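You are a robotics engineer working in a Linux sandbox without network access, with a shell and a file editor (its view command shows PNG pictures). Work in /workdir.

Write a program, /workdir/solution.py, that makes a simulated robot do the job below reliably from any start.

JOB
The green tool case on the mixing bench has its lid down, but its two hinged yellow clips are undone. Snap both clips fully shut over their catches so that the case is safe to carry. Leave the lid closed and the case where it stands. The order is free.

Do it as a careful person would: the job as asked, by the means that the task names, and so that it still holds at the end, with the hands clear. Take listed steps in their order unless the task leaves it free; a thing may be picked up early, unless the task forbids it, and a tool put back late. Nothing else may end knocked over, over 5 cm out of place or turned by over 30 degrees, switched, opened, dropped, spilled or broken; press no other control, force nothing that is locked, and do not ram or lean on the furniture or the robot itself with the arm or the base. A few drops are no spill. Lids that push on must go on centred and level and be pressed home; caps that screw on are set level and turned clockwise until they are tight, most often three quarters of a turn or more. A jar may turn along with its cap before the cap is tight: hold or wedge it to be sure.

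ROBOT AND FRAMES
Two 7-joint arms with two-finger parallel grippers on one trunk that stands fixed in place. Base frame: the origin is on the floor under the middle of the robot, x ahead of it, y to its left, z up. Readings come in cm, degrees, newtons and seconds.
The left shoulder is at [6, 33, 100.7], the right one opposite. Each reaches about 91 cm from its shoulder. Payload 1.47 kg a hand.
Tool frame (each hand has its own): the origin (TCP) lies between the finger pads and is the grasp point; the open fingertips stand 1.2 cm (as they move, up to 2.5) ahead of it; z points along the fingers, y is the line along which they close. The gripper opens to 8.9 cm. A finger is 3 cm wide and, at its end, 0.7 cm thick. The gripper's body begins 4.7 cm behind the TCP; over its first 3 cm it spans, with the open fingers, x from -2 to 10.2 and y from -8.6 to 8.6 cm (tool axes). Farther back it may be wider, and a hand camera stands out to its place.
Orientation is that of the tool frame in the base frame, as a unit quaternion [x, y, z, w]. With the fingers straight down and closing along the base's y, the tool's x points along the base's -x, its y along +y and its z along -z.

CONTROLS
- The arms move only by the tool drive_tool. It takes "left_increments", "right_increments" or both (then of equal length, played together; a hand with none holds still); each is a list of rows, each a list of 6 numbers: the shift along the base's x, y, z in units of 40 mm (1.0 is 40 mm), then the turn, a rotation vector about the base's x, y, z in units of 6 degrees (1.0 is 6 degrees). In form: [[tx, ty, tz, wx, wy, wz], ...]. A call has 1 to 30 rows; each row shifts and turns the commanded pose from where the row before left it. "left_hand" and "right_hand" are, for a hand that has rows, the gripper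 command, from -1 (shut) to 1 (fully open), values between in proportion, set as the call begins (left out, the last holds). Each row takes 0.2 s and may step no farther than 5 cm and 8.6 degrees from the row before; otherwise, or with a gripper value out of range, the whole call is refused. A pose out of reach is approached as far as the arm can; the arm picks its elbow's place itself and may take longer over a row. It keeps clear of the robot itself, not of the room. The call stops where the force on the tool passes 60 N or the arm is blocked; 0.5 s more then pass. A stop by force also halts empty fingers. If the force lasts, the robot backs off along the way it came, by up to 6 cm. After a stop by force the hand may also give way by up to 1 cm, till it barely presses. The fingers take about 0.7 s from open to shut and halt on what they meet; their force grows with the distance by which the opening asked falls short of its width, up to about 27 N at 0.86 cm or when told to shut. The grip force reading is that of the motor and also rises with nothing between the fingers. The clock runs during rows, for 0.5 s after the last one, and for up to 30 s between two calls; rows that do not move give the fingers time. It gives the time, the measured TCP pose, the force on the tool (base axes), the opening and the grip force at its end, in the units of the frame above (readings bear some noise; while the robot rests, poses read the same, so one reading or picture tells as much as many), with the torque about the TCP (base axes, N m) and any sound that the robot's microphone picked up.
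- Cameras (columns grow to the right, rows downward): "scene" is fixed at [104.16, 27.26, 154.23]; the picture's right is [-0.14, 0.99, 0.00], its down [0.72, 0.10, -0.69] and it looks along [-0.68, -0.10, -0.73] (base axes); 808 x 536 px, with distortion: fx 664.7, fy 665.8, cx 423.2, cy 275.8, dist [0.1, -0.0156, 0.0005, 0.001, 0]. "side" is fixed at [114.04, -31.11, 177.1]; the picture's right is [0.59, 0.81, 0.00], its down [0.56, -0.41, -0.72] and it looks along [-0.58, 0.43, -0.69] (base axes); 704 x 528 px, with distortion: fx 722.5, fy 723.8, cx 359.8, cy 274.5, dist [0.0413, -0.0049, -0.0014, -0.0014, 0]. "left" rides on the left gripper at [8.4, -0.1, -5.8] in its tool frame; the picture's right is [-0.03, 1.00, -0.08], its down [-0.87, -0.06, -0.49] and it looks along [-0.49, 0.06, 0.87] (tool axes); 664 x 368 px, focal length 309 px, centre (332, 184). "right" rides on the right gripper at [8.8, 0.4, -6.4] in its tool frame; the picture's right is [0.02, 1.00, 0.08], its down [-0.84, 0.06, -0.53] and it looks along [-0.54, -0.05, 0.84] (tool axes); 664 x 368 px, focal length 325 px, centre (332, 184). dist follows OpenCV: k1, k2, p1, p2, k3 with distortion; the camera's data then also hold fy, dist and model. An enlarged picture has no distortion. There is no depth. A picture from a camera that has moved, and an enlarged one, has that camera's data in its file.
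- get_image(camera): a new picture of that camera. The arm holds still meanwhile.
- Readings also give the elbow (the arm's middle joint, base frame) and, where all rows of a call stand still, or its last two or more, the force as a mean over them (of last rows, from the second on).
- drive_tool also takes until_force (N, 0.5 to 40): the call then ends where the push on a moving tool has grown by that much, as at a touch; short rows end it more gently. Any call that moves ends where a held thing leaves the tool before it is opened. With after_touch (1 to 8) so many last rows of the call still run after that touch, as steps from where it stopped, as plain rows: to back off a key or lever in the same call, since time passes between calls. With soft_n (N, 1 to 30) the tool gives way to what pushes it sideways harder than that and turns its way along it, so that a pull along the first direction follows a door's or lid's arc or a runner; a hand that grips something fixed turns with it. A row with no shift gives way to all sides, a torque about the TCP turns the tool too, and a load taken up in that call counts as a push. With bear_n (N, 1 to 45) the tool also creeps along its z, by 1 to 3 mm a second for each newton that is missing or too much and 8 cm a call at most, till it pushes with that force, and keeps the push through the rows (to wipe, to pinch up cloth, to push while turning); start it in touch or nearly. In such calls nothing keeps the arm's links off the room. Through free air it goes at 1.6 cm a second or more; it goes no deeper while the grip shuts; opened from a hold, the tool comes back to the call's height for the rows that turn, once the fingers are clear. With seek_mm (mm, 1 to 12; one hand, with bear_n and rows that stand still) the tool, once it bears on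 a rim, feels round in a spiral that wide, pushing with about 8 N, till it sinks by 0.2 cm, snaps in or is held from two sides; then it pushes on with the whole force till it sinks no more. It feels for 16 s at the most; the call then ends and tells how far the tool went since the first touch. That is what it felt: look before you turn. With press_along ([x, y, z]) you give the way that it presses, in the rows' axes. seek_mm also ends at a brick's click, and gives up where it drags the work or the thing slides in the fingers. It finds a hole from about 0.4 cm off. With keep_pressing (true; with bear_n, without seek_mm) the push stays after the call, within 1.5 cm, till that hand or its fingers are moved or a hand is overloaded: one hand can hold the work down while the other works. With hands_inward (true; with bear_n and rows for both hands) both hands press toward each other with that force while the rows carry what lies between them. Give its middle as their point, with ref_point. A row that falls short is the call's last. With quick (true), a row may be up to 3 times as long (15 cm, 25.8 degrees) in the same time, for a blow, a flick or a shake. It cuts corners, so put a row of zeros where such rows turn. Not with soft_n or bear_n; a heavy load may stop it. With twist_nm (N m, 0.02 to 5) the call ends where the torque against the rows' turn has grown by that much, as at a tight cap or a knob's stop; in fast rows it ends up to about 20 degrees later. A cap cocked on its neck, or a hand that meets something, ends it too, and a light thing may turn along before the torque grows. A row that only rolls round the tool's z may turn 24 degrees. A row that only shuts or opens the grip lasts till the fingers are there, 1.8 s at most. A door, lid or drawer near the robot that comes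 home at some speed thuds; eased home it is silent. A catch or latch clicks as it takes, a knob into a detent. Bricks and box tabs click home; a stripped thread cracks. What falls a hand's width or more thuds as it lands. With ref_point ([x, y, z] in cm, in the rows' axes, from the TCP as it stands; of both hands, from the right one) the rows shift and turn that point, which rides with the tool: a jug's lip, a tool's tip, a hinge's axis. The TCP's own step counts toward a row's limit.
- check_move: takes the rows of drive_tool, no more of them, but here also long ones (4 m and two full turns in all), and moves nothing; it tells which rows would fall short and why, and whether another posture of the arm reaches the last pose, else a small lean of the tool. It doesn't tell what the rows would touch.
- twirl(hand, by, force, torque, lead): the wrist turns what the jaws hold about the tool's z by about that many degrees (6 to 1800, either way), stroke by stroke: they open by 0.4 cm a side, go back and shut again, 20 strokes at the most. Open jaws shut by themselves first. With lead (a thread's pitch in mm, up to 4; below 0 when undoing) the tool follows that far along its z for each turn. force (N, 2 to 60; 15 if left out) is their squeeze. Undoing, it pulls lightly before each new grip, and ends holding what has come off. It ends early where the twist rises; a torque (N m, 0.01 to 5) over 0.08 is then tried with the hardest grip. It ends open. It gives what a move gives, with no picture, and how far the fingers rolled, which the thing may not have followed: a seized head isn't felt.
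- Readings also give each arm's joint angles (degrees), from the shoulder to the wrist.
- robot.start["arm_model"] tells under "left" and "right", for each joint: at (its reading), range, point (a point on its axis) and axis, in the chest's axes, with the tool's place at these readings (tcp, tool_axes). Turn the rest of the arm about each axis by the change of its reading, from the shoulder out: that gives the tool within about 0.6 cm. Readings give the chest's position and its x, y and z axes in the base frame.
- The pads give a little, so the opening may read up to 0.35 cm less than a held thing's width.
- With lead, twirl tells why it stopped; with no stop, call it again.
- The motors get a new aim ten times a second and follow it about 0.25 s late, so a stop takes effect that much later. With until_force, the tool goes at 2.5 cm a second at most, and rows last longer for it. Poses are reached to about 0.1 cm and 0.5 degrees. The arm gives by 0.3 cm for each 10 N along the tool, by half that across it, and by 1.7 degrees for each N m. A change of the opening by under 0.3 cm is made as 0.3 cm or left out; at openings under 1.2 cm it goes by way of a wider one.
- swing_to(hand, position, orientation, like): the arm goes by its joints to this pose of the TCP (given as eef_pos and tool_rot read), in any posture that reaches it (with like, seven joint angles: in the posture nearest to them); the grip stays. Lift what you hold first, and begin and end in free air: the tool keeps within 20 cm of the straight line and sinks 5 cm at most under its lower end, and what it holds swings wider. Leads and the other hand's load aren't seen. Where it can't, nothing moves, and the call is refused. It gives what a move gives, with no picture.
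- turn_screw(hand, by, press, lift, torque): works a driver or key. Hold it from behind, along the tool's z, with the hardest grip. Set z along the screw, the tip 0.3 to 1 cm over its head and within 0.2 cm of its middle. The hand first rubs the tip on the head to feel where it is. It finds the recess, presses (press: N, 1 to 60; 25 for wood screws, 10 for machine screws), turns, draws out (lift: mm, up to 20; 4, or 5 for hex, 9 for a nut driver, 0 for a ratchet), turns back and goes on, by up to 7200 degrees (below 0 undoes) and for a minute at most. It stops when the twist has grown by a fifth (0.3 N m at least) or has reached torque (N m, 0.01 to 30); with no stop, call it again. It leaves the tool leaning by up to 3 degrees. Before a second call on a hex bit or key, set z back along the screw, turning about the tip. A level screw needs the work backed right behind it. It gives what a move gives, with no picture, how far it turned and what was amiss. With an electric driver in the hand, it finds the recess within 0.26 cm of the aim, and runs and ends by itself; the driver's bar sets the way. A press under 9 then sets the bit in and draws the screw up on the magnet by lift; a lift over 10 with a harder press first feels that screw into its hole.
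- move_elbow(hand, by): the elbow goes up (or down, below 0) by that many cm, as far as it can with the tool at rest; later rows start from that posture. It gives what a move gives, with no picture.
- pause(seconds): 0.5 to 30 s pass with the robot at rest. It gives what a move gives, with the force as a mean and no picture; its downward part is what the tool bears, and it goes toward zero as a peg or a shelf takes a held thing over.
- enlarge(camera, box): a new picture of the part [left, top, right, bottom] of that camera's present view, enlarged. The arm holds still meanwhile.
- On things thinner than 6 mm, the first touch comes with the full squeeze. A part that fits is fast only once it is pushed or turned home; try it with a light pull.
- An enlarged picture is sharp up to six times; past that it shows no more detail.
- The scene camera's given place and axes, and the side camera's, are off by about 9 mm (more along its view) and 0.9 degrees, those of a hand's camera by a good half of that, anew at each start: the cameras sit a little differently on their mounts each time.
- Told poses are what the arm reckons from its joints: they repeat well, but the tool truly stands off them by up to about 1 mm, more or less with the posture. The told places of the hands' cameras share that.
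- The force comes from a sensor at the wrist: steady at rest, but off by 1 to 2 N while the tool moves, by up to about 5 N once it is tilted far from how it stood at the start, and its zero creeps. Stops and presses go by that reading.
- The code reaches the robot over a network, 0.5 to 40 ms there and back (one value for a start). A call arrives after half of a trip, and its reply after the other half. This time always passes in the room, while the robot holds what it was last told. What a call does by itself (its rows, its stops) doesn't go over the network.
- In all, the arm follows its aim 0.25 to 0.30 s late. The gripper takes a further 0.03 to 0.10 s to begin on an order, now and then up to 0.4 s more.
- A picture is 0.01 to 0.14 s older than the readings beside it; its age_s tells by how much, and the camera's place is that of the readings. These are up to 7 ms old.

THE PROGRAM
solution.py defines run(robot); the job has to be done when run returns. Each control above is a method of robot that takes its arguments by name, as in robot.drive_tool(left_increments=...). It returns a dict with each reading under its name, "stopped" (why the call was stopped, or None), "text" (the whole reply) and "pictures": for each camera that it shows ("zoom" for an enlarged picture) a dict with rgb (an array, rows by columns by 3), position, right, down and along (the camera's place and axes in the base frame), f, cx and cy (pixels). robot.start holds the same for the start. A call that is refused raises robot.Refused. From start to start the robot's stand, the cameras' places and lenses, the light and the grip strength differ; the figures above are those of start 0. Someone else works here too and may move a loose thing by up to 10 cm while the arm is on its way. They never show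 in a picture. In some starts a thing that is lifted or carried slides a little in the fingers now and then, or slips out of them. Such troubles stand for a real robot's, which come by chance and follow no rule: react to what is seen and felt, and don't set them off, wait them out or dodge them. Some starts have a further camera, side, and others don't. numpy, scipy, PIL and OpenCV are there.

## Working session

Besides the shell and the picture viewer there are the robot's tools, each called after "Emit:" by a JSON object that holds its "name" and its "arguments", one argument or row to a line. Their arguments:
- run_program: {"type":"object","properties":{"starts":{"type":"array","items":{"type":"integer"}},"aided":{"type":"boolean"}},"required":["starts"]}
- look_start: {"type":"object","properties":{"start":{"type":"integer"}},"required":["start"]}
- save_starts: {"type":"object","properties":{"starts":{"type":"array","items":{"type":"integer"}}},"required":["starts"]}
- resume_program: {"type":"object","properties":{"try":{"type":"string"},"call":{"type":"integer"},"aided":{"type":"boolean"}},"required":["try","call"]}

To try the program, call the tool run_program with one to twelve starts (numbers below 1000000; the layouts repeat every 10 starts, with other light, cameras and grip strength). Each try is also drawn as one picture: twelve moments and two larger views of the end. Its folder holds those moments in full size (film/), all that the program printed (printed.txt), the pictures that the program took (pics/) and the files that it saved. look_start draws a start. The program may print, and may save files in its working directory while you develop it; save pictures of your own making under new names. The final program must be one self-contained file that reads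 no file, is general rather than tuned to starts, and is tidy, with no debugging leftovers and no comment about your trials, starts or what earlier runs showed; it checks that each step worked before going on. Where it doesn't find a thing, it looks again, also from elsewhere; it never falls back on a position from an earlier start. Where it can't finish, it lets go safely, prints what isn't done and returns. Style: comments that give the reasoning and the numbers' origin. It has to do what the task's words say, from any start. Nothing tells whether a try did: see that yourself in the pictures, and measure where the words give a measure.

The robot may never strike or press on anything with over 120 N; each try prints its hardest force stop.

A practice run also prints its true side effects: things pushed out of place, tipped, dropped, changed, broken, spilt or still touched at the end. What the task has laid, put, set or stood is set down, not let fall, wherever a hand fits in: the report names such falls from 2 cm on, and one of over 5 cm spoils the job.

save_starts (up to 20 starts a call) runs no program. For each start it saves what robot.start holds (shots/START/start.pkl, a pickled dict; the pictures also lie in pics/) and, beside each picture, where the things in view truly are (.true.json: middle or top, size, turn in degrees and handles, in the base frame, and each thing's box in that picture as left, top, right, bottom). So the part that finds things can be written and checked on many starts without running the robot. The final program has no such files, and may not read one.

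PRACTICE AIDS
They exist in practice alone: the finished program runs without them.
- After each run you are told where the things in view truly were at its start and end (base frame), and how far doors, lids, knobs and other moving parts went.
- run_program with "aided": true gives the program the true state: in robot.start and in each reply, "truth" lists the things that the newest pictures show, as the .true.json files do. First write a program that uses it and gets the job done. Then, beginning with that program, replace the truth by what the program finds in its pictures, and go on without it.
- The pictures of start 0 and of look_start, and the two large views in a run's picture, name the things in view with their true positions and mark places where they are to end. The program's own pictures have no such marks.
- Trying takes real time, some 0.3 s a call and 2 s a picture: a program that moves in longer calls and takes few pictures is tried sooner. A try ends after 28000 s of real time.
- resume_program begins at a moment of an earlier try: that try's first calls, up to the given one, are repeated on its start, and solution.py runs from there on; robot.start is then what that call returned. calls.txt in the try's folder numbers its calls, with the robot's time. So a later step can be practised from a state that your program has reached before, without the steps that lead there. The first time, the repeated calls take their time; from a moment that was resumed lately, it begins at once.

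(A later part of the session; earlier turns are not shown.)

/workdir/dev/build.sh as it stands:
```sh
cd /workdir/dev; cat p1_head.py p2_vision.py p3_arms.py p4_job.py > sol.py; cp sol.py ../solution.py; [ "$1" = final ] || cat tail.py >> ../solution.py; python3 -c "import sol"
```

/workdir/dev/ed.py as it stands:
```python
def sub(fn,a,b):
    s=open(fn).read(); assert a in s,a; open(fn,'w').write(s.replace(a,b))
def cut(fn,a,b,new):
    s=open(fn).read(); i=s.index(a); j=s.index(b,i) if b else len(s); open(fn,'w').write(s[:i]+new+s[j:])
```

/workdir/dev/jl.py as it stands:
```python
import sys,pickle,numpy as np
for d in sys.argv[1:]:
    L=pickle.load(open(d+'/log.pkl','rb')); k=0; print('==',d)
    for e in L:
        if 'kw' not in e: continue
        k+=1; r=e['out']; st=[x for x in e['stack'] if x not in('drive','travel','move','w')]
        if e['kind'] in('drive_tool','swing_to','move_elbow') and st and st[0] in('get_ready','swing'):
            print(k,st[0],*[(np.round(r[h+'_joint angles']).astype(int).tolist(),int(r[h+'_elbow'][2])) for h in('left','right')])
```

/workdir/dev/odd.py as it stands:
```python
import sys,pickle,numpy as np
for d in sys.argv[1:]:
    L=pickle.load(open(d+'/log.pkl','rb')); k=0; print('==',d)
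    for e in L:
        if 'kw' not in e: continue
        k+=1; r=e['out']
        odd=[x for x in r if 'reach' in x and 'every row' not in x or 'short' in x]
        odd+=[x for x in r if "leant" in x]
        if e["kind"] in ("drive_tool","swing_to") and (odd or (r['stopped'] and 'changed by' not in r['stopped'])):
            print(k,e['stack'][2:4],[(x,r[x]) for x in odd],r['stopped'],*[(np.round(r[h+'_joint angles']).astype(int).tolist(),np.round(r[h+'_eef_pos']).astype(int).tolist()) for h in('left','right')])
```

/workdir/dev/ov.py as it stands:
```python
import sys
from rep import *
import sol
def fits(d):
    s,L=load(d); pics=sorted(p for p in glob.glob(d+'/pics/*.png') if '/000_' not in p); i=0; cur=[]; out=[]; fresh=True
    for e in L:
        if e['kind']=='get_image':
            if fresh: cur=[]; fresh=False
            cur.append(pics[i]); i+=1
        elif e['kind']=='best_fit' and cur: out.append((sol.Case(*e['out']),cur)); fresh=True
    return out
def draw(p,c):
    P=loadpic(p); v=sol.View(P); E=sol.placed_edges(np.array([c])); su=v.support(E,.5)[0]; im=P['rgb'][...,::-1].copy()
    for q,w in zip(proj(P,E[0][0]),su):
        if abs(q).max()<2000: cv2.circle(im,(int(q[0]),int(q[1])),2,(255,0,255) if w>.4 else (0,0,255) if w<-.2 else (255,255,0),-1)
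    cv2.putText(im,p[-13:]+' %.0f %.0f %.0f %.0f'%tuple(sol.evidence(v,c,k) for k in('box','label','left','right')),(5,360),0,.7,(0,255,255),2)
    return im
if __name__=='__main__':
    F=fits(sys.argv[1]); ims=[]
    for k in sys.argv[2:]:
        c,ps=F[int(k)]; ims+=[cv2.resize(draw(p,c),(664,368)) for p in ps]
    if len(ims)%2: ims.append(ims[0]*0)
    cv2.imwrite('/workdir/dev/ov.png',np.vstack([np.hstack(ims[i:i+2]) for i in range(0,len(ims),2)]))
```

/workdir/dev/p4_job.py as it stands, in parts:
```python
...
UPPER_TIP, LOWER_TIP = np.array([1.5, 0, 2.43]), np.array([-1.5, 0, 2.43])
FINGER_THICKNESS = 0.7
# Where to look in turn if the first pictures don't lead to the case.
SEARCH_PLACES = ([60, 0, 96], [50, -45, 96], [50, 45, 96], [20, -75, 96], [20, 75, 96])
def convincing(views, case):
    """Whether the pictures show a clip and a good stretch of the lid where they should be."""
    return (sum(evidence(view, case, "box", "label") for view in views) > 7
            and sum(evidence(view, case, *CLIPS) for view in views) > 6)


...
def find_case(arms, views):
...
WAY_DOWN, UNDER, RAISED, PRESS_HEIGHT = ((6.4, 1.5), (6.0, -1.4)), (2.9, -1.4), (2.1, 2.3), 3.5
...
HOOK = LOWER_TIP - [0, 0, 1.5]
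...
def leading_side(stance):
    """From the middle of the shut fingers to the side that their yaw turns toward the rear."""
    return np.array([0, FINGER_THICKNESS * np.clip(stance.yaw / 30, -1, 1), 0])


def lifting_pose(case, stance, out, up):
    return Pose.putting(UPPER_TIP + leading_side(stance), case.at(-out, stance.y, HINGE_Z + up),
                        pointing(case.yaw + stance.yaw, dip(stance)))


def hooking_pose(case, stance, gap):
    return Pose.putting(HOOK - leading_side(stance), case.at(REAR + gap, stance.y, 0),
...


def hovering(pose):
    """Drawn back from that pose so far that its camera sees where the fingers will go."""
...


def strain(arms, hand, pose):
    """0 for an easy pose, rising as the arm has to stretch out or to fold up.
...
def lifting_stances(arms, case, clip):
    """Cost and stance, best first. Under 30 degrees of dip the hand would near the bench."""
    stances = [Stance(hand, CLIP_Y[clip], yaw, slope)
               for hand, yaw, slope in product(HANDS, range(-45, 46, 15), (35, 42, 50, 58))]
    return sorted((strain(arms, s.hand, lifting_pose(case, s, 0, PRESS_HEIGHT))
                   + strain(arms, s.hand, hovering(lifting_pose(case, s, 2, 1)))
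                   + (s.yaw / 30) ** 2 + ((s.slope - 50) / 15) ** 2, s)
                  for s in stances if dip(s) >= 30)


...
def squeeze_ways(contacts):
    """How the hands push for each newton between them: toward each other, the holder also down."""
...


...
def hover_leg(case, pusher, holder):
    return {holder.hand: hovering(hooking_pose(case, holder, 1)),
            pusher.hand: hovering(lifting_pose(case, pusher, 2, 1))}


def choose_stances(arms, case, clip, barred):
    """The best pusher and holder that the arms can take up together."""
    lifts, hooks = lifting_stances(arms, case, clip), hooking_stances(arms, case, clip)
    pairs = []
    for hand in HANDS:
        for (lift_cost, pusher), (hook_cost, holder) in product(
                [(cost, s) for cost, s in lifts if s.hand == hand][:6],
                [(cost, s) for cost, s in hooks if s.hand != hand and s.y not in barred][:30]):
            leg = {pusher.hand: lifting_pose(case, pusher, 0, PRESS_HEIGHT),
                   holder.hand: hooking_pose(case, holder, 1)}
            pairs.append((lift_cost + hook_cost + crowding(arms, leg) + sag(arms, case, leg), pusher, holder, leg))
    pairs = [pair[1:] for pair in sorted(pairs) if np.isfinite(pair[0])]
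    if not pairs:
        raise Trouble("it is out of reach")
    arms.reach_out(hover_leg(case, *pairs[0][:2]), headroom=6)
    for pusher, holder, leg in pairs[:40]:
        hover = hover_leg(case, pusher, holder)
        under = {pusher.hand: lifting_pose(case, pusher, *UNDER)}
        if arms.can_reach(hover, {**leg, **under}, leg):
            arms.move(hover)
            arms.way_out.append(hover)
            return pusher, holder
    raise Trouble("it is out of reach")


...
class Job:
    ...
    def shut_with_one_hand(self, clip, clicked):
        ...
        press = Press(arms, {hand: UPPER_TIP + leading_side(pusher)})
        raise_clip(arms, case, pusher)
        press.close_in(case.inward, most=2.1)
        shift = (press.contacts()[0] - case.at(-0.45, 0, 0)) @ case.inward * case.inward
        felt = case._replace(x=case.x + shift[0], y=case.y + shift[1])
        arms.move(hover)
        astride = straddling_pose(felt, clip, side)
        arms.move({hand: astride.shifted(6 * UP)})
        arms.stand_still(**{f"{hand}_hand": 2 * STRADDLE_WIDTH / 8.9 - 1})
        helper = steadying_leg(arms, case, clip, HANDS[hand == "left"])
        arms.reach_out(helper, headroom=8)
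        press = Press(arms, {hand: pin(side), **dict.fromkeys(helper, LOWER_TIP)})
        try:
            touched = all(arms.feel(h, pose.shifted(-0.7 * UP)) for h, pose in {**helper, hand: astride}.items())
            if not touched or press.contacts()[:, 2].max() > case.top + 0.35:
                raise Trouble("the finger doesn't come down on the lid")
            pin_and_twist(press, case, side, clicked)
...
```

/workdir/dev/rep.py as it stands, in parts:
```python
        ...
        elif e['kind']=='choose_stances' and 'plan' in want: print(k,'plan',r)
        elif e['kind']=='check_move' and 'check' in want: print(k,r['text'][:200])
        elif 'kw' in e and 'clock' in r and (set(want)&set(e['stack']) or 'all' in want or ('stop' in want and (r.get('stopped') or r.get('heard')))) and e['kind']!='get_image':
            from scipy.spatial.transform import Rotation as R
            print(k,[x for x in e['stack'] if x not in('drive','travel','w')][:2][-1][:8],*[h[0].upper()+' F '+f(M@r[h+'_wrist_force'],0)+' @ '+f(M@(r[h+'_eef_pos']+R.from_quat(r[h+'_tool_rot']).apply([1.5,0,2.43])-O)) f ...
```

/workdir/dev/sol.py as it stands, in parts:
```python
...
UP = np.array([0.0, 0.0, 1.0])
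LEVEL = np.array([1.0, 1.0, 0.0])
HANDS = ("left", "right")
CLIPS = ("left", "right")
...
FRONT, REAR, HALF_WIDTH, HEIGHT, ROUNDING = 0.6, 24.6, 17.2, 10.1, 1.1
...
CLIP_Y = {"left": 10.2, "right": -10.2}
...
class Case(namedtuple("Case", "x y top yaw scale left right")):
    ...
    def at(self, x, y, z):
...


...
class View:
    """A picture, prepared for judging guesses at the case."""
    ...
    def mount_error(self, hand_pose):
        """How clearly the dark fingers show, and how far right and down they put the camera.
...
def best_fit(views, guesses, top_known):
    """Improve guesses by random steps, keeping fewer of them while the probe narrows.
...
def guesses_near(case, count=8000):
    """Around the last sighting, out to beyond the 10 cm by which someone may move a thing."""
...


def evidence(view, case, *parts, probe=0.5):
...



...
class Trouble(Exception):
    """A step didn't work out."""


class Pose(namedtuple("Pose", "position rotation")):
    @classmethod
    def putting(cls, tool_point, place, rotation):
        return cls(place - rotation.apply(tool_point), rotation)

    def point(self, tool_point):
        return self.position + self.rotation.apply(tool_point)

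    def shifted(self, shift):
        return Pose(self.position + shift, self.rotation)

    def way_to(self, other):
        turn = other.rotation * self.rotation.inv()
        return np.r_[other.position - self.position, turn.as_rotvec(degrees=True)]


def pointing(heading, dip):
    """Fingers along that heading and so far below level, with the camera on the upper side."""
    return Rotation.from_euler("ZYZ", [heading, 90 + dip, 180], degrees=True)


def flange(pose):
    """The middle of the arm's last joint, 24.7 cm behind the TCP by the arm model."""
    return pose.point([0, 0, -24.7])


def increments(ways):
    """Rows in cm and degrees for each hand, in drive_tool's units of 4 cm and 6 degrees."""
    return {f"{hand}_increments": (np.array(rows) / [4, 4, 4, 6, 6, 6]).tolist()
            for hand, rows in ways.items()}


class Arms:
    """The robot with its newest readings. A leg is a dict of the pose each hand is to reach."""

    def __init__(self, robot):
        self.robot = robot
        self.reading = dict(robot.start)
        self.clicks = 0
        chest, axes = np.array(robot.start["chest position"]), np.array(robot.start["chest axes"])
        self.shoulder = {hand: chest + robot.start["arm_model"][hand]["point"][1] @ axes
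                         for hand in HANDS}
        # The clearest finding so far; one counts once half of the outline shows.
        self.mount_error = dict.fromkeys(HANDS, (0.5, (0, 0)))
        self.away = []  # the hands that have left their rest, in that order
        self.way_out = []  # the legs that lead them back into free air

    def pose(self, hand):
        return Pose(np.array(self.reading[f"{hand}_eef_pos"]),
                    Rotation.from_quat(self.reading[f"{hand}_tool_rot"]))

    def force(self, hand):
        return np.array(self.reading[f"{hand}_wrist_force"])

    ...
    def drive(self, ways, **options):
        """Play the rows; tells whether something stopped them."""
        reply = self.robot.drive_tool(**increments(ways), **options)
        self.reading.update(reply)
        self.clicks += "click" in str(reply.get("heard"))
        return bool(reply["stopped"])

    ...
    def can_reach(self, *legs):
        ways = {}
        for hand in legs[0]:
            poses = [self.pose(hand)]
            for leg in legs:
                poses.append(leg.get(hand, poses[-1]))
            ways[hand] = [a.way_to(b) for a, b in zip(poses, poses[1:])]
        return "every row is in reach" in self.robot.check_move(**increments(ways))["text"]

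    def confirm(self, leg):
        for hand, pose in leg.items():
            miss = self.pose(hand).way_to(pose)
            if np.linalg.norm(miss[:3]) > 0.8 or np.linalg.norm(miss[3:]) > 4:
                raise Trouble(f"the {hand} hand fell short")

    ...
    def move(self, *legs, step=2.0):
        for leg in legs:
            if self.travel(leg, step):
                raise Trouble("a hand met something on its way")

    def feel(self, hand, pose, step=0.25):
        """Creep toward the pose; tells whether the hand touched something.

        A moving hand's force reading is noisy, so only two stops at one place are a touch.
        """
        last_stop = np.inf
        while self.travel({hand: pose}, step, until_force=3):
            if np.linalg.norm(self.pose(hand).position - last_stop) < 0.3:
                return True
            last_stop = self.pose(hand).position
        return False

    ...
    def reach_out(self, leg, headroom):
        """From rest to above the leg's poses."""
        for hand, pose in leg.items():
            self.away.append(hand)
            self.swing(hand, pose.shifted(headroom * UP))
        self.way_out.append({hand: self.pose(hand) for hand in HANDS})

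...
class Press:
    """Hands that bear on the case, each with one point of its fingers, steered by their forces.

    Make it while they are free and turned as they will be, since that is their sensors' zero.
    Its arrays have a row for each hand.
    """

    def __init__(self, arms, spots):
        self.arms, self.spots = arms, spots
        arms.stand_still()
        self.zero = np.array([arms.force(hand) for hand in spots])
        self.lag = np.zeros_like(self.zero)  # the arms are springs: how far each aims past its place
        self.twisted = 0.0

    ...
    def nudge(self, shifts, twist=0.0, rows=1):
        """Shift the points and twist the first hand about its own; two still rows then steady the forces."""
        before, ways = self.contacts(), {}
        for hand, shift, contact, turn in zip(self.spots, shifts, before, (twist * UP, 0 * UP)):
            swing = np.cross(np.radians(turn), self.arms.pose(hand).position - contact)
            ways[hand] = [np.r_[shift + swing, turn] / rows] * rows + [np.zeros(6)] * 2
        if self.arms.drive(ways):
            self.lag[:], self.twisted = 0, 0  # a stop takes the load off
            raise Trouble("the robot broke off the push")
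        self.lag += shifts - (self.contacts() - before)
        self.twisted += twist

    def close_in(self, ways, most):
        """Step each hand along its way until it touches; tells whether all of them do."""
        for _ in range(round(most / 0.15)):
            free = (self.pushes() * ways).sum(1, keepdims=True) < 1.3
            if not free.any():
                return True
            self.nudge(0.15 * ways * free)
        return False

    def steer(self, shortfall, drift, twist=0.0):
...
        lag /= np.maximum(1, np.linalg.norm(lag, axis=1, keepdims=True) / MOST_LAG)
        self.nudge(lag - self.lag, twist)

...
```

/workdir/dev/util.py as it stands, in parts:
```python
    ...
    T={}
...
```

```bash
cd /workdir/dev; python3 rep.py fit,raise_clip,stop ../runs/019_start2 | tail -14 | cut -c1-150;  python3 rep.py fit,raise_clip,stop,close_in,feel ../runs/019_start4 | tail -19| cut -c1-150; python3 odd.py ../runs/019_start* | cut -c1-330; python3 ov.py ../runs/019_start2 2 3
```

```text
22 raise_cl L F 0 -0 -0 @ -25.3 93.1 22.5 R F 0 -0 -0 @ -2.3 9.5 -3.0 | 35.5 80.0  
38 <genexpr L F 0 -0 -0 @ -25.3 93.1 22.5 R F -0 0 1 @ 0.3 6.1 -2.1 | 6.7 80.0  d): the force on the tool changed 
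39 <genexpr L F 0 -0 -0 @ -25.3 93.1 22.5 R F -0 0 1 @ 0.3 6.1 -2.2 | 6.7 80.0  ): the force on the tool changed b
60 steer L F 0 -0 -0 @ -25.4 93.1 22.5 R F -5 -0 49 @ 0.7 6.1 -2.4 | -0.0 80.0 click 
62 ease_off L F 0 -0 -0 @ -25.3 93.1 22.5 R F 1 0 1 @ 0.6 6.2 -2.2 | 0.0 80.0  ): the held thing left the tool; t
69 fit 0.01 -0.18 0.05 yaw 0.6 sc 0.975 ang 100 80 [0.0, 80.0]
71 <genexpr L F 0 -1 -1 @ -25.2 93.1 22.4 R F 1 -0 -0 @ -6.4 -9.7 -3.7 | 0.0 80.0  
72 <genexpr L F 0 -0 -0 @ -25.3 93.1 22.4 R F 1 -0 -0 @ -6.1 -9.6 -6.4 | 0.0 80.0  
73 raise_cl L F 0 -1 -0 @ -25.2 93.1 22.4 R F 0 -1 -1 @ -3.1 -9.6 -6.5 | 0.0 80.0  
74 raise_cl L F 1 -1 -0 @ -25.2 93.1 22.4 R F 1 -0 -0 @ -2.3 -9.6 -2.9 | 0.0 80.0  
83 <genexpr L F 1 -1 1 @ 5.2 13.4 2.7 R F -0 0 0 @ -1.2 -6.3 3.9 | 0.0 80.0  : the force on the tool changed by
84 <genexpr L F 1 -1 1 @ 5.2 13.4 2.7 R F -0 0 0 @ -1.2 -6.3 3.9 | 0.0 80.0  : the force on the tool changed by
85 <genexpr L F 0 -1 0 @ 5.2 13.4 2.7 R F -0 0 1 @ -1.1 -6.4 -2.6 | 0.0 80.0  d): the force on the tool changed 
86 <genexpr L F 0 -1 0 @ 5.2 13.4 2.7 R F -0 0 1 @ -1.1 -6.4 -2.6 | 0.0 80.0  ): the force on the tool changed b
42 <genexpr L F 0 -1 1 @ 0.1 6.2 -2.2 R F -0 0 0 @ 7.5 -14.8 1.2 | 6.7 80.0  : the force on the tool changed by
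65 steer L F -3 0 40 @ 0.7 5.2 -2.7 R F -1 1 29 @ 7.5 -14.8 1.3 | -0.0 80.0 click 
67 ease_off L F -1 1 1 @ 0.8 5.5 -2.5 R F 0 -0 1 @ 7.6 -14.9 1.2 | 0.0 80.0  : the held thing left the tool; th
75 fit -0.01 -0.29 -0.06 yaw 1.1 sc 0.982 ang -2 92 [0.0, 80.0]
77 <genexpr L F -0 1 -1 @ 27.7 29.8 21.0 R F 0 -0 0 @ -5.9 -10.2 -3.8 | 0.0 80.0  
78 <genexpr L F -0 1 -1 @ 27.7 29.8 21.0 R F -0 -0 0 @ -5.5 -10.2 -6.6 | 0.0 80.0  
79 raise_cl L F -0 1 -1 @ 27.7 29.8 21.0 R F -0 0 0 @ -2.5 -10.4 -6.7 | 0.0 80.0  
80 raise_cl L F -0 1 -1 @ 27.7 29.8 21.0 R F -0 -0 0 @ -1.5 -10.2 -2.8 | 0.0 29.4  
81 close_in L F -0 1 -1 @ 27.7 29.8 21.0 R F -0 -0 0 @ -1.5 -10.2 -2.9 | 0.0 28.0  
82 close_in L F -0 1 -1 @ 27.7 29.8 21.0 R F -1 -0 0 @ -1.3 -10.2 -2.9 | 0.0 26.0  
83 close_in L F -0 1 -1 @ 27.7 29.8 21.0 R F -0 -0 0 @ -1.2 -10.2 -2.9 | 0.0 23.4  
84 close_in L F -0 1 -1 @ 27.7 29.8 21.0 R F -1 -0 -0 @ -1.0 -10.2 -2.9 | 0.0 19.9  
85 close_in L F -0 1 -1 @ 27.7 29.8 21.0 R F -1 -0 0 @ -0.8 -10.2 -2.9 | 0.0 16.5  
86 close_in L F -0 1 -1 @ 27.7 29.8 21.0 R F -1 0 -0 @ -0.8 -10.2 -2.9 | 0.0 15.2  
87 close_in L F -0 1 -1 @ 27.7 29.8 21.0 R F -1 -0 0 @ -0.6 -10.2 -2.8 | 0.0 10.8  
88 close_in L F -0 1 -0 @ 27.7 29.8 21.0 R F -1 -0 0 @ -0.5 -10.2 -2.8 | 0.0 8.2  
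89 close_in L F -0 1 -0 @ 27.7 29.8 21.0 R F -3 -0 1 @ -0.3 -10.2 -2.9 | 0.0 6.6  
95 <genexpr L F -0 1 -0 @ 6.1 11.9 1.7 R F 0 0 -0 @ 0.0 -6.6 3.7 | 0.0 6.7  
96 <genexpr L F -0 1 -1 @ 6.0 11.9 0.4 R F -0 -0 -0 @ 0.0 -6.6 3.7 | 0.0 6.7  
== ../runs/019_start2
62 ['ease_off', 'shut_with_one_hand'] [] stopped in row 9 (right hand): the held thing left the tool; the commanded pose is now the measured one ([59, 9, -66, 126, -15, -31, 19], [70, 33, 117]) ([-42, -26, 19, 141, -4, 77, 8], [31, -47, 96])
== ../runs/019_start4
67 ['ease_off', 'shut_with_one_hand'] [] stopped in row 7 (left hand): the held thing left the tool; the commanded pose is now the measured one ([-17, 23, 52, 100, -1, 57, 62], [54, 1, 97]) ([15, 12, 0, 107, 0, 36, 0], [66, -16, 99])
```

View /workdir/dev/ov.png

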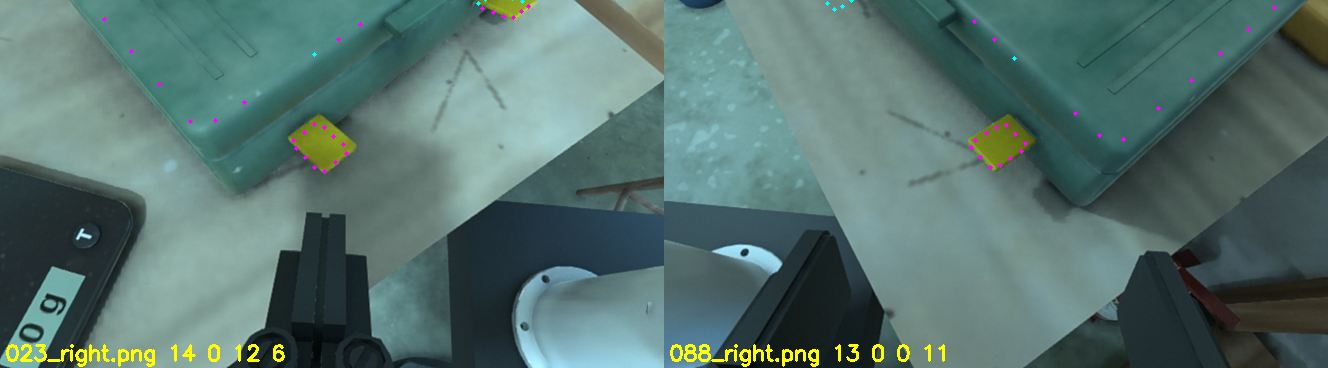

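```bash
cd /workdir/dev; cat > p3_arms.py <<'E'


# ------------------------------------------------------------------ moving the arms

MOST_LAG = 3.4  # an arm stops as blocked once it lags 3.7 cm behind its aim


class Trouble(Exception):
    """A step didn't work out."""


class Pose(namedtuple("Pose", "position rotation")):
    @classmethod
    def putting(cls, tool_point, place, rotation):
        return cls(place - rotation.apply(tool_point), rotation)

    def point(self, tool_point):
        return self.position + self.rotation.apply(tool_point)

    def shifted(self, shift):
        return Pose(self.position + shift, self.rotation)

    def way_to(self, other):
        turn = other.rotation * self.rotation.inv()
        return np.r_[other.position - self.position, turn.as_rotvec(degrees=True)]


def pointing(heading, dip):
    """Fingers along that heading and so far below level, with the camera on the upper side."""
    return Rotation.from_euler("ZYZ", [heading, 90 + dip, 180], degrees=True)


def flange(pose):
    """The middle of the arm's last joint, 24.7 cm behind the TCP by the arm model."""
    return pose.point([0, 0, -24.7])


def increments(ways):
    """Rows in cm and degrees for each hand, in drive_tool's units of 4 cm and 6 degrees."""
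    return {f"{hand}_increments": (np.array(rows) / [4, 4, 4, 6, 6, 6]).tolist()
            for hand, rows in ways.items()}


class Arms:
    """The robot with its newest readings. A leg is a dict of the pose each hand is to reach."""

    def __init__(self, robot):
        self.robot = robot
        self.reading = dict(robot.start)
        self.model = robot.start["arm_model"]
        chest, axes = np.array(robot.start["chest position"]), np.array(robot.start["chest axes"])
        self.shoulder = {hand: chest + self.model[hand]["point"][1] @ axes for hand in HANDS}
        self.grip = dict.fromkeys(HANDS, -1)
        self.clicked = False
        # The clearest finding so far; one counts once half of the fingers' outline shows.
        self.mount_error = dict.fromkeys(HANDS, (0.5, (0, 0)))
        self.away = []  # the hands that have left their rest, in that order
        self.way_out = []  # the legs that lead them back into free air

    def pose(self, hand):
        return Pose(np.array(self.reading[f"{hand}_eef_pos"]),
                    Rotation.from_quat(self.reading[f"{hand}_tool_rot"]))

    def force(self, hand):
        return np.array(self.reading[f"{hand}_wrist_force"])

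    def call(self, control, **arguments):
        try:
            reply = getattr(self.robot, control)(**arguments)
        except self.robot.Refused as refusal:
            raise Trouble(f"the robot refused a call ({refusal})") from None
        self.reading.update(reply)
        self.clicked |= "click" in str(reply.get("heard"))
        return reply

    def look(self, camera):
        view = View(self.call("get_image", camera=camera)["pictures"][camera])
        if camera in HANDS:
            self.mount_error[camera] = max(self.mount_error[camera], view.mount_error(self.pose(camera)))
            view.eye += self.mount_error[camera][1] @ view.axes[:2]
        return view

    def drive(self, ways, **options):
        """Play the rows; tells whether something stopped them."""
        grips = {f"{hand}_hand": self.grip[hand] for hand in ways}
        return bool(self.call("drive_tool", **increments(ways), **grips, **options)["stopped"])

    def stand_still(self):
        """A second's rest, for the fingers to arrive and the forces to be read as a mean."""
        self.drive({hand: np.zeros((5, 6)) for hand in HANDS})

    def can_reach(self, *legs):
        ways = {}
        for hand in legs[0]:
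            poses = [self.pose(hand)] + [leg[hand] for leg in legs]
            ways[hand] = [a.way_to(b) for a, b in zip(poses, poses[1:])]
        return "every row is in reach" in self.call("check_move", **increments(ways))["text"]

    def confirm(self, leg):
        for hand, pose in leg.items():
            miss = self.pose(hand).way_to(pose)
            if np.linalg.norm(miss[:3]) > 0.8 or np.linalg.norm(miss[3:]) > 4:  # 8 times the usual
                raise Trouble(f"the {hand} hand fell short")

    def travel(self, leg, step, **options):
        """Go straight to the leg's poses, by that step a row; tells whether something stopped the hands."""
        ways = {hand: self.pose(hand).way_to(pose) for hand, pose in leg.items()}
        count = 1 + int(max(max(np.linalg.norm(way[:3]) / step, np.linalg.norm(way[3:]) / 5)
                            for way in ways.values()))
        for done in range(0, count, 30):
            rows = {hand: [way / count] * min(30, count - done) for hand, way in ways.items()}
            if self.drive(rows, **options):
                return True
        self.confirm(leg)
        return False

    def move(self, *legs, step=2.0):
        for leg in legs:
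            if self.travel(leg, step):
                raise Trouble("a hand met something on its way")

    def feel(self, hand, pose, step=0.25):
        """Creep toward the pose; tells whether the hand touched something.

        A moving hand's force reading is off by up to 2 N, so only two stops at one place are a touch.
        """
        last_stop = np.inf
        while self.travel({hand: pose}, step, until_force=3):
            if np.linalg.norm(self.pose(hand).position - last_stop) < 0.3:
                return True
            last_stop = self.pose(hand).position
        return False

    def heading(self, hand, place):
        x, y, _ = place - self.shoulder[hand]
        return np.degrees(np.arctan2(y, x))

    def swing(self, hand, pose, elbow=90, wrist=45):
        """Go by the joints into the plain posture: elbow up, and the roll joints far from their limits."""
        turn = self.model[hand]["axis"][0][2] * self.heading(hand, flange(pose))
        self.call("swing_to", hand=hand, position=pose.position.tolist(),
                  orientation=pose.rotation.as_quat().tolist(), like=[float(turn), 15, 0, elbow, 0, wrist, 0])
        self.confirm({hand: pose})

    def rest(self, hand, heading=0):
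        """Forearm sloping down, hand level: well over the bench, yet under what may hang above the robot."""
        return Pose(self.shoulder[hand] + pointing(heading, -14).apply([0, 0, 66]), pointing(heading, 10))

    def fold(self, hand):
        self.swing(hand, self.rest(hand), elbow=125, wrist=-30)

    def get_ready(self):
        """Lower each forearm where it stands before turning it ahead."""
        for hand in HANDS:
            place, rotation = self.pose(hand)
            axis, roll = np.array(self.model[hand]["axis"][6]), self.model[hand]["at"][6]
            # Half of the roll comes first, so that the last joint turns away from its limit.
            unrolled = Pose(place, Rotation.from_rotvec(-roll / 2 * axis, degrees=True) * rotation)
            with suppress(Trouble):  # the swing finishes what the rows leave
                self.move({hand: unrolled}, {hand: self.rest(hand, self.heading(hand, place))})
            self.fold(hand)

    def reach_out(self, leg, headroom):
        """From rest to above the leg's poses."""
        for hand, pose in leg.items():
            self.away.append(hand)
            self.swing(hand, pose.shifted(headroom * UP))
        self.way_out.append({hand: self.pose(hand) for hand in leg})

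    def approach(self, leg):
        """Go to poses that the hands are to pass again on their way out."""
        self.move(leg)
        self.way_out.append(leg)

    def withdraw(self):
        while self.way_out:
            with suppress(Trouble):  # each leg leads further out, so the next is still worth going
                self.move(self.way_out.pop())
        self.grip = dict.fromkeys(HANDS, -1)
        while self.away:
            with suppress(Trouble):  # the hand is in free air already
                self.fold(self.away.pop())


class Press:
    """Hands that bear on the case, each with one point of its fingers, steered by their forces.

    Make it while they are free and turned as they will be, since that is their sensors' zero.
    Its arrays have a row for each hand.
    """

    def __init__(self, arms, spots):
        self.arms, self.spots = arms, spots
        arms.stand_still()
        self.zero = np.array([arms.force(hand) for hand in spots])
        self.lag = np.zeros_like(self.zero)  # the arms are springs: how far each aims past its place
        self.twisted = 0.0

    def contacts(self):
        return np.array([self.arms.pose(hand).point(spot) for hand, spot in self.spots.items()])

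    def pushes(self):
        return self.zero - [self.arms.force(hand) for hand in self.spots]

    def nudge(self, shifts, twist=0.0, rows=1):
        """Shift the points and twist the first hand about its own; two still rows then steady the forces."""
        before, ways = self.contacts(), {}
        for hand, shift, contact, turn in zip(self.spots, shifts, before, (twist * UP, 0 * UP)):
            swing = np.cross(np.radians(turn), self.arms.pose(hand).position - contact)
            ways[hand] = [np.r_[shift + swing, turn] / rows] * rows + [np.zeros(6)] * 2
        if self.arms.drive(ways):
            self.lag[:], self.twisted = 0, 0  # a stop takes the load off
            raise Trouble("the robot broke off the push")
        self.lag += shifts - (self.contacts() - before)
        self.twisted += twist

    def close_in(self, ways, most):
        """Step each hand along its way until it touches; tells whether all of them do."""
        for _ in range(round(most / 0.15)):
            free = (self.pushes() * ways).sum(1, keepdims=True) < 2.5  # a clip swings under 1 N
            if not free.any():
                return True
            self.nudge(0.15 * ways * free)
        return False

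    def steer(self, shortfall, drift, twist=0.0):
        """One step against the pushes' shortfall and the points' drift. An arm takes 10 to 50 N a cm."""
        lag = self.lag + np.clip(0.025 * shortfall - 0.4 * drift, -0.3, 0.3)
        lag /= np.maximum(1, np.linalg.norm(lag, axis=1, keepdims=True) / MOST_LAG)
        self.nudge(lag - self.lag, twist)

    def let_go(self, *shifts):
        """Ease off with all hands together, so that none shoves the case, and draw them away."""
        with suppress(Trouble):
            self.nudge(-self.lag, -self.twisted / 2, rows=8)  # half of a twist goes into the wrist's give
        leg = {hand: self.arms.pose(hand).shifted(shift) for hand, shift in zip(self.spots, shifts)}
        if self.arms.travel(leg, step=1):  # the robot halts once when a thing leaves its open jaws
            self.arms.move(leg, step=1)
E
python3 - <<'E'
from ed import *
cut('p4_job.py','            arms.move(hover)\n            arms.way_out.append(hover)\n            return pusher',None,'''            arms.approach(hover)
            return pusher, holder
    raise Trouble("the arms can't take it between them")


def pin(side):
    """The corner of a wide open finger that stands on the lid, on that side (along y) of the clip."""
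    return np.array([1.5, -side * 8.9 / 2, 1.2])


def straddling_pose(case, clip):
    """Open jaws along the lid's front edge: one finger on the lid, the other before the raised clip.

    The yaw and the tilt set that other finger 2.5 cm further out and 2 cm lower, and the
    pitch makes it meet the clip's top edge. Under load the hand settles up to 0.9 cm toward
    the pin, so the finger starts a little outside of the clip's middle.
    """
    side = -np.sign(CLIP_Y[clip])
    rotation = pointing(case.yaw - 16 * side, 90) * Rotation.from_euler("XY", [13 * side, -12], degrees=True)
    return Pose.putting(pin(side), case.at(FRONT + 0.8, CLIP_Y[clip] + 7.8 * side, 0), rotation)


def steadying_leg(arms, case, clip, hand):
    """That hand's fingertips on the end of the lid far from the clip; empty if it can't reach."""
    spots = [case.at(x, -14 * np.sign(CLIP_Y[clip]), 0) for x in (4, 12, 20)]
    poses = [Pose.putting(LOWER_TIP, spot, pointing(arms.heading(hand, spot), steepness))
             for spot, steepness in product(spots, (65, 50, 35, 25))]
    pose = min(poses, key=lambda pose: strain(arms, hand, pose))
    return {hand: pose} if np.isfinite(strain(arms, hand, pose)) else {}


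# ------------------------------------------------------------------ shutting a clip

def hook_rear_edge(arms, case, holder):
    """Let the fingers down behind the lid; false if there is no room."""
    for gap in (0.9, 1.7, 0.4):  # the cameras place the edge to within 0.5 cm
        behind = hooking_pose(case, holder, gap)
        arms.move({holder.hand: behind.shifted(4 * UP)})
        if not arms.feel(holder.hand, behind):
            return True
    return False


def raise_clip(arms, case, pusher):
    """Swing the clip up to a little short of its catch."""
    if any(arms.feel(pusher.hand, lifting_pose(case, pusher, *spot), step=0.4) for spot in WAY_DOWN):
        raise Trouble("something is in the way in front of it")
    arms.move(*({pusher.hand: lifting_pose(case, pusher, *spot)} for spot in (UNDER, RAISED)), step=0.4)


def squeeze(press):
    """Press the clip and the rear edge toward each other, a little harder with each step."""
    start = press.contacts()
    ways = squeeze_ways(start)
    for _ in range(45):
        moved = press.contacts() - start
        closed = (moved * ways * LEVEL).sum() / 2
        drift = moved - closed * ways * LEVEL
        if closed > 1.2 or np.linalg.norm(drift, axis=1).max() > 1.5:  # going home takes 0.5 cm a hand
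            raise Trouble("a hand slipped")
        load, clicked = press.pushes()[0] @ ways[0], press.arms.clicked
        press.steer(min(load + 5, MOST_PUSH) * ways - press.pushes(), drift)
        if clicked and load > 6:  # that last step, after the click, pressed it home
            return
    raise Trouble("it doesn't click")


def pin_and_twist(press, case, side):
    """Bear down on the lid, then twist about the pin so that the other finger drives the clip home.

    A second hand on the lid keeps the case from turning along. The hands hold their places,
    except that the first is left to settle sideways.
    """
    start, axes = press.contacts(), case.axes.as_matrix()
    by_force = np.array([[0, 1, 1], [0, 0, 1]])[:len(start)]
    loads = np.array([MOST_PUSH, 30])[:len(start)]
    for step in range(40):  # 16 steps to load, then a degree each; the stiffest catch takes some 12
        moved = (press.contacts() - start) @ axes
        if (np.abs(moved) > [1.2, 1.8, 0.6]).any():
            raise Trouble("a finger slipped on the lid")
        shortfall = (-np.outer(np.minimum(4 * step + 4, loads), UP) - press.pushes()) @ axes
        clicked = press.arms.clicked
        press.steer((shortfall * by_force) @ axes.T, (moved * (1 - by_force)) @ axes.T, side * (step >= 16))
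        if clicked:
            return
    raise Trouble("it doesn't click")


class Job:
    """What is known of the case, and the two ways of shutting a clip."""

    def __init__(self, arms):
        self.arms = arms
        self.case = None
        self.barred = set()  # places on the rear edge with no room behind them

    def look_again(self, hands):
        """Find the case anew from close by, since it may have been moved; gives the pictures."""
        views = [self.arms.look(hand) for hand in hands]
        self.case = best_fit(views, guesses_near(self.case), top_known=True)
        if not convincing(views, self.case):
            self.case = None
            raise Trouble("the case isn't where it was")
        return views

    def check_upright(self, clip, hover):
        self.arms.move(hover)
        views = self.look_again(hover)
        # Half of its outline has to show, and the pictures give its lean to about 10 degrees.
        if sum(evidence(view, self.case, clip) for view in views) < 6 or getattr(self.case, clip) > 20:
            self.arms.clicked = False
            raise Trouble("it isn't seen upright")

    def shut_by_squeezing(self, clip):
        arms = self.arms
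        pusher, holder = choose_stances(arms, self.case, clip, self.barred)
        self.look_again(HANDS)
        case = self.case
        press = Press(arms, {pusher.hand: UPPER_TIP + leading_side(pusher),
                             holder.hand: HOOK - leading_side(holder)})
        if not hook_rear_edge(arms, case, holder):
            self.barred.add(holder.y)
            raise Trouble("something stands close behind the case")
        raise_clip(arms, case, pusher)
        try:
            if not press.close_in(np.outer([1, -1], case.inward), most=2.7):
                raise Trouble("the fingers don't meet the case")
            press.nudge(np.outer([1, 0], (PRESS_HEIGHT - RAISED[1]) * UP - 0.4 * case.inward), rows=4)
            squeeze(press)
        finally:
            press.let_go(-2.5 * case.inward, 4 * UP + 0.5 * case.inward)
        self.check_upright(clip, hover_leg(case, pusher, holder))

    def shut_by_twisting(self, clip):
        arms, side = self.arms, -np.sign(CLIP_Y[clip])
        cost, pusher = min((cost + strain(arms, stance.hand, straddling_pose(self.case, clip).shifted(5 * UP)),
                            stance) for cost, stance in lifting_stances(arms, self.case, clip))
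        if not np.isfinite(cost):
            raise Trouble("no hand can stand over it")
        hand = pusher.hand
        hover = {hand: hovering(lifting_pose(self.case, pusher, *RAISED))}
        arms.reach_out(hover, headroom=6)
        arms.approach(hover)
        self.look_again(hover)
        case = self.case
        press = Press(arms, {hand: UPPER_TIP + leading_side(pusher)})
        raise_clip(arms, case, pusher)
        # The fingers end up against the clip, whether the case stands fast or yields a little.
        # Its face is then 0.3 cm out from its hinge, which places the lid's edge better than a camera.
        press.close_in(case.inward, most=1.8)
        error = (press.contacts()[0] - case.at(-0.3, 0, 0)) @ case.inward
        arms.move(hover)

        leg = {hand: straddling_pose(case, clip).shifted(error * case.inward)}
        arms.grip[hand] = 1  # against their stop, the jaws bear more than their motor could
        arms.approach({hand: leg[hand].shifted(5 * UP)})
        helper = steadying_leg(arms, case, clip, "right" if hand == "left" else "left")
        if helper:
            arms.reach_out(helper, headroom=8)
        press = Press(arms, {hand: pin(side), **dict.fromkeys(helper, LOWER_TIP)})
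        try:
            touched = all(arms.feel(h, pose.shifted(-0.7 * UP)) for h, pose in {**helper, **leg}.items())
            if not touched or np.abs(press.contacts()[:, 2] - case.top).max() > 0.35:
                raise Trouble("the fingers don't come down on the lid")
            pin_and_twist(press, case, side)
        finally:
            press.let_go(5 * UP - case.inward, 5 * UP)
        arms.grip[hand] = -1
        self.check_upright(clip, hover)

    def shut(self, clip):
        """Tells whether the clip could be shut."""
        self.arms.clicked = False
        squeezing, twisting = self.shut_by_squeezing, self.shut_by_twisting
        for method in (squeezing, squeezing, twisting, squeezing, twisting, twisting):
            self.case = self.case or find_case(self.arms, [self.arms.look("scene")])
            try:
                method(clip)
                return True
            except Trouble as trouble:
                print(f"The {clip} clip: {trouble}.")
            finally:
                self.arms.withdraw()
        return False


def run(robot):
    arms = Arms(robot)
    job = Job(arms)
    shut = dict.fromkeys(CLIPS, False)
    try:
        arms.get_ready()
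        job.case = find_case(arms, [View(picture) for picture in robot.start["pictures"].values()])
        for clip in CLIPS:
            shut[clip] = job.shut(clip)
    except Trouble as trouble:
        print(f"Stopping: {trouble}.")
        arms.withdraw()
    for clip in CLIPS:
        print(f"The {clip} clip is shut." if shut[clip] else f"NOT DONE: the {clip} clip isn't shut.")
''')
sub('p4_job.py','''        raise Trouble("it is out of reach")
    arms.reach_out(hover_leg''','''        raise Trouble("the arms can't take it between them")
    arms.reach_out(hover_leg''')
s=open('p4_job.py').read().replace('pusher, 2, 1)','pusher, *RAISED)').replace('s, 2, 1)','s, *RAISED)'); open('p4_job.py','w').write(s)
E
sed -i "s/not in('drive','travel','w')/not in('drive','travel','w','call','<genexpr>')/" rep.py; sed -i "s/not in('drive','travel','move','w')/not in('drive','travel','move','w','call')/" jl.py; sed -i "s/\[2:4\]/[1:6]/" odd.py; sh build.sh
```

```text
(no output)
```

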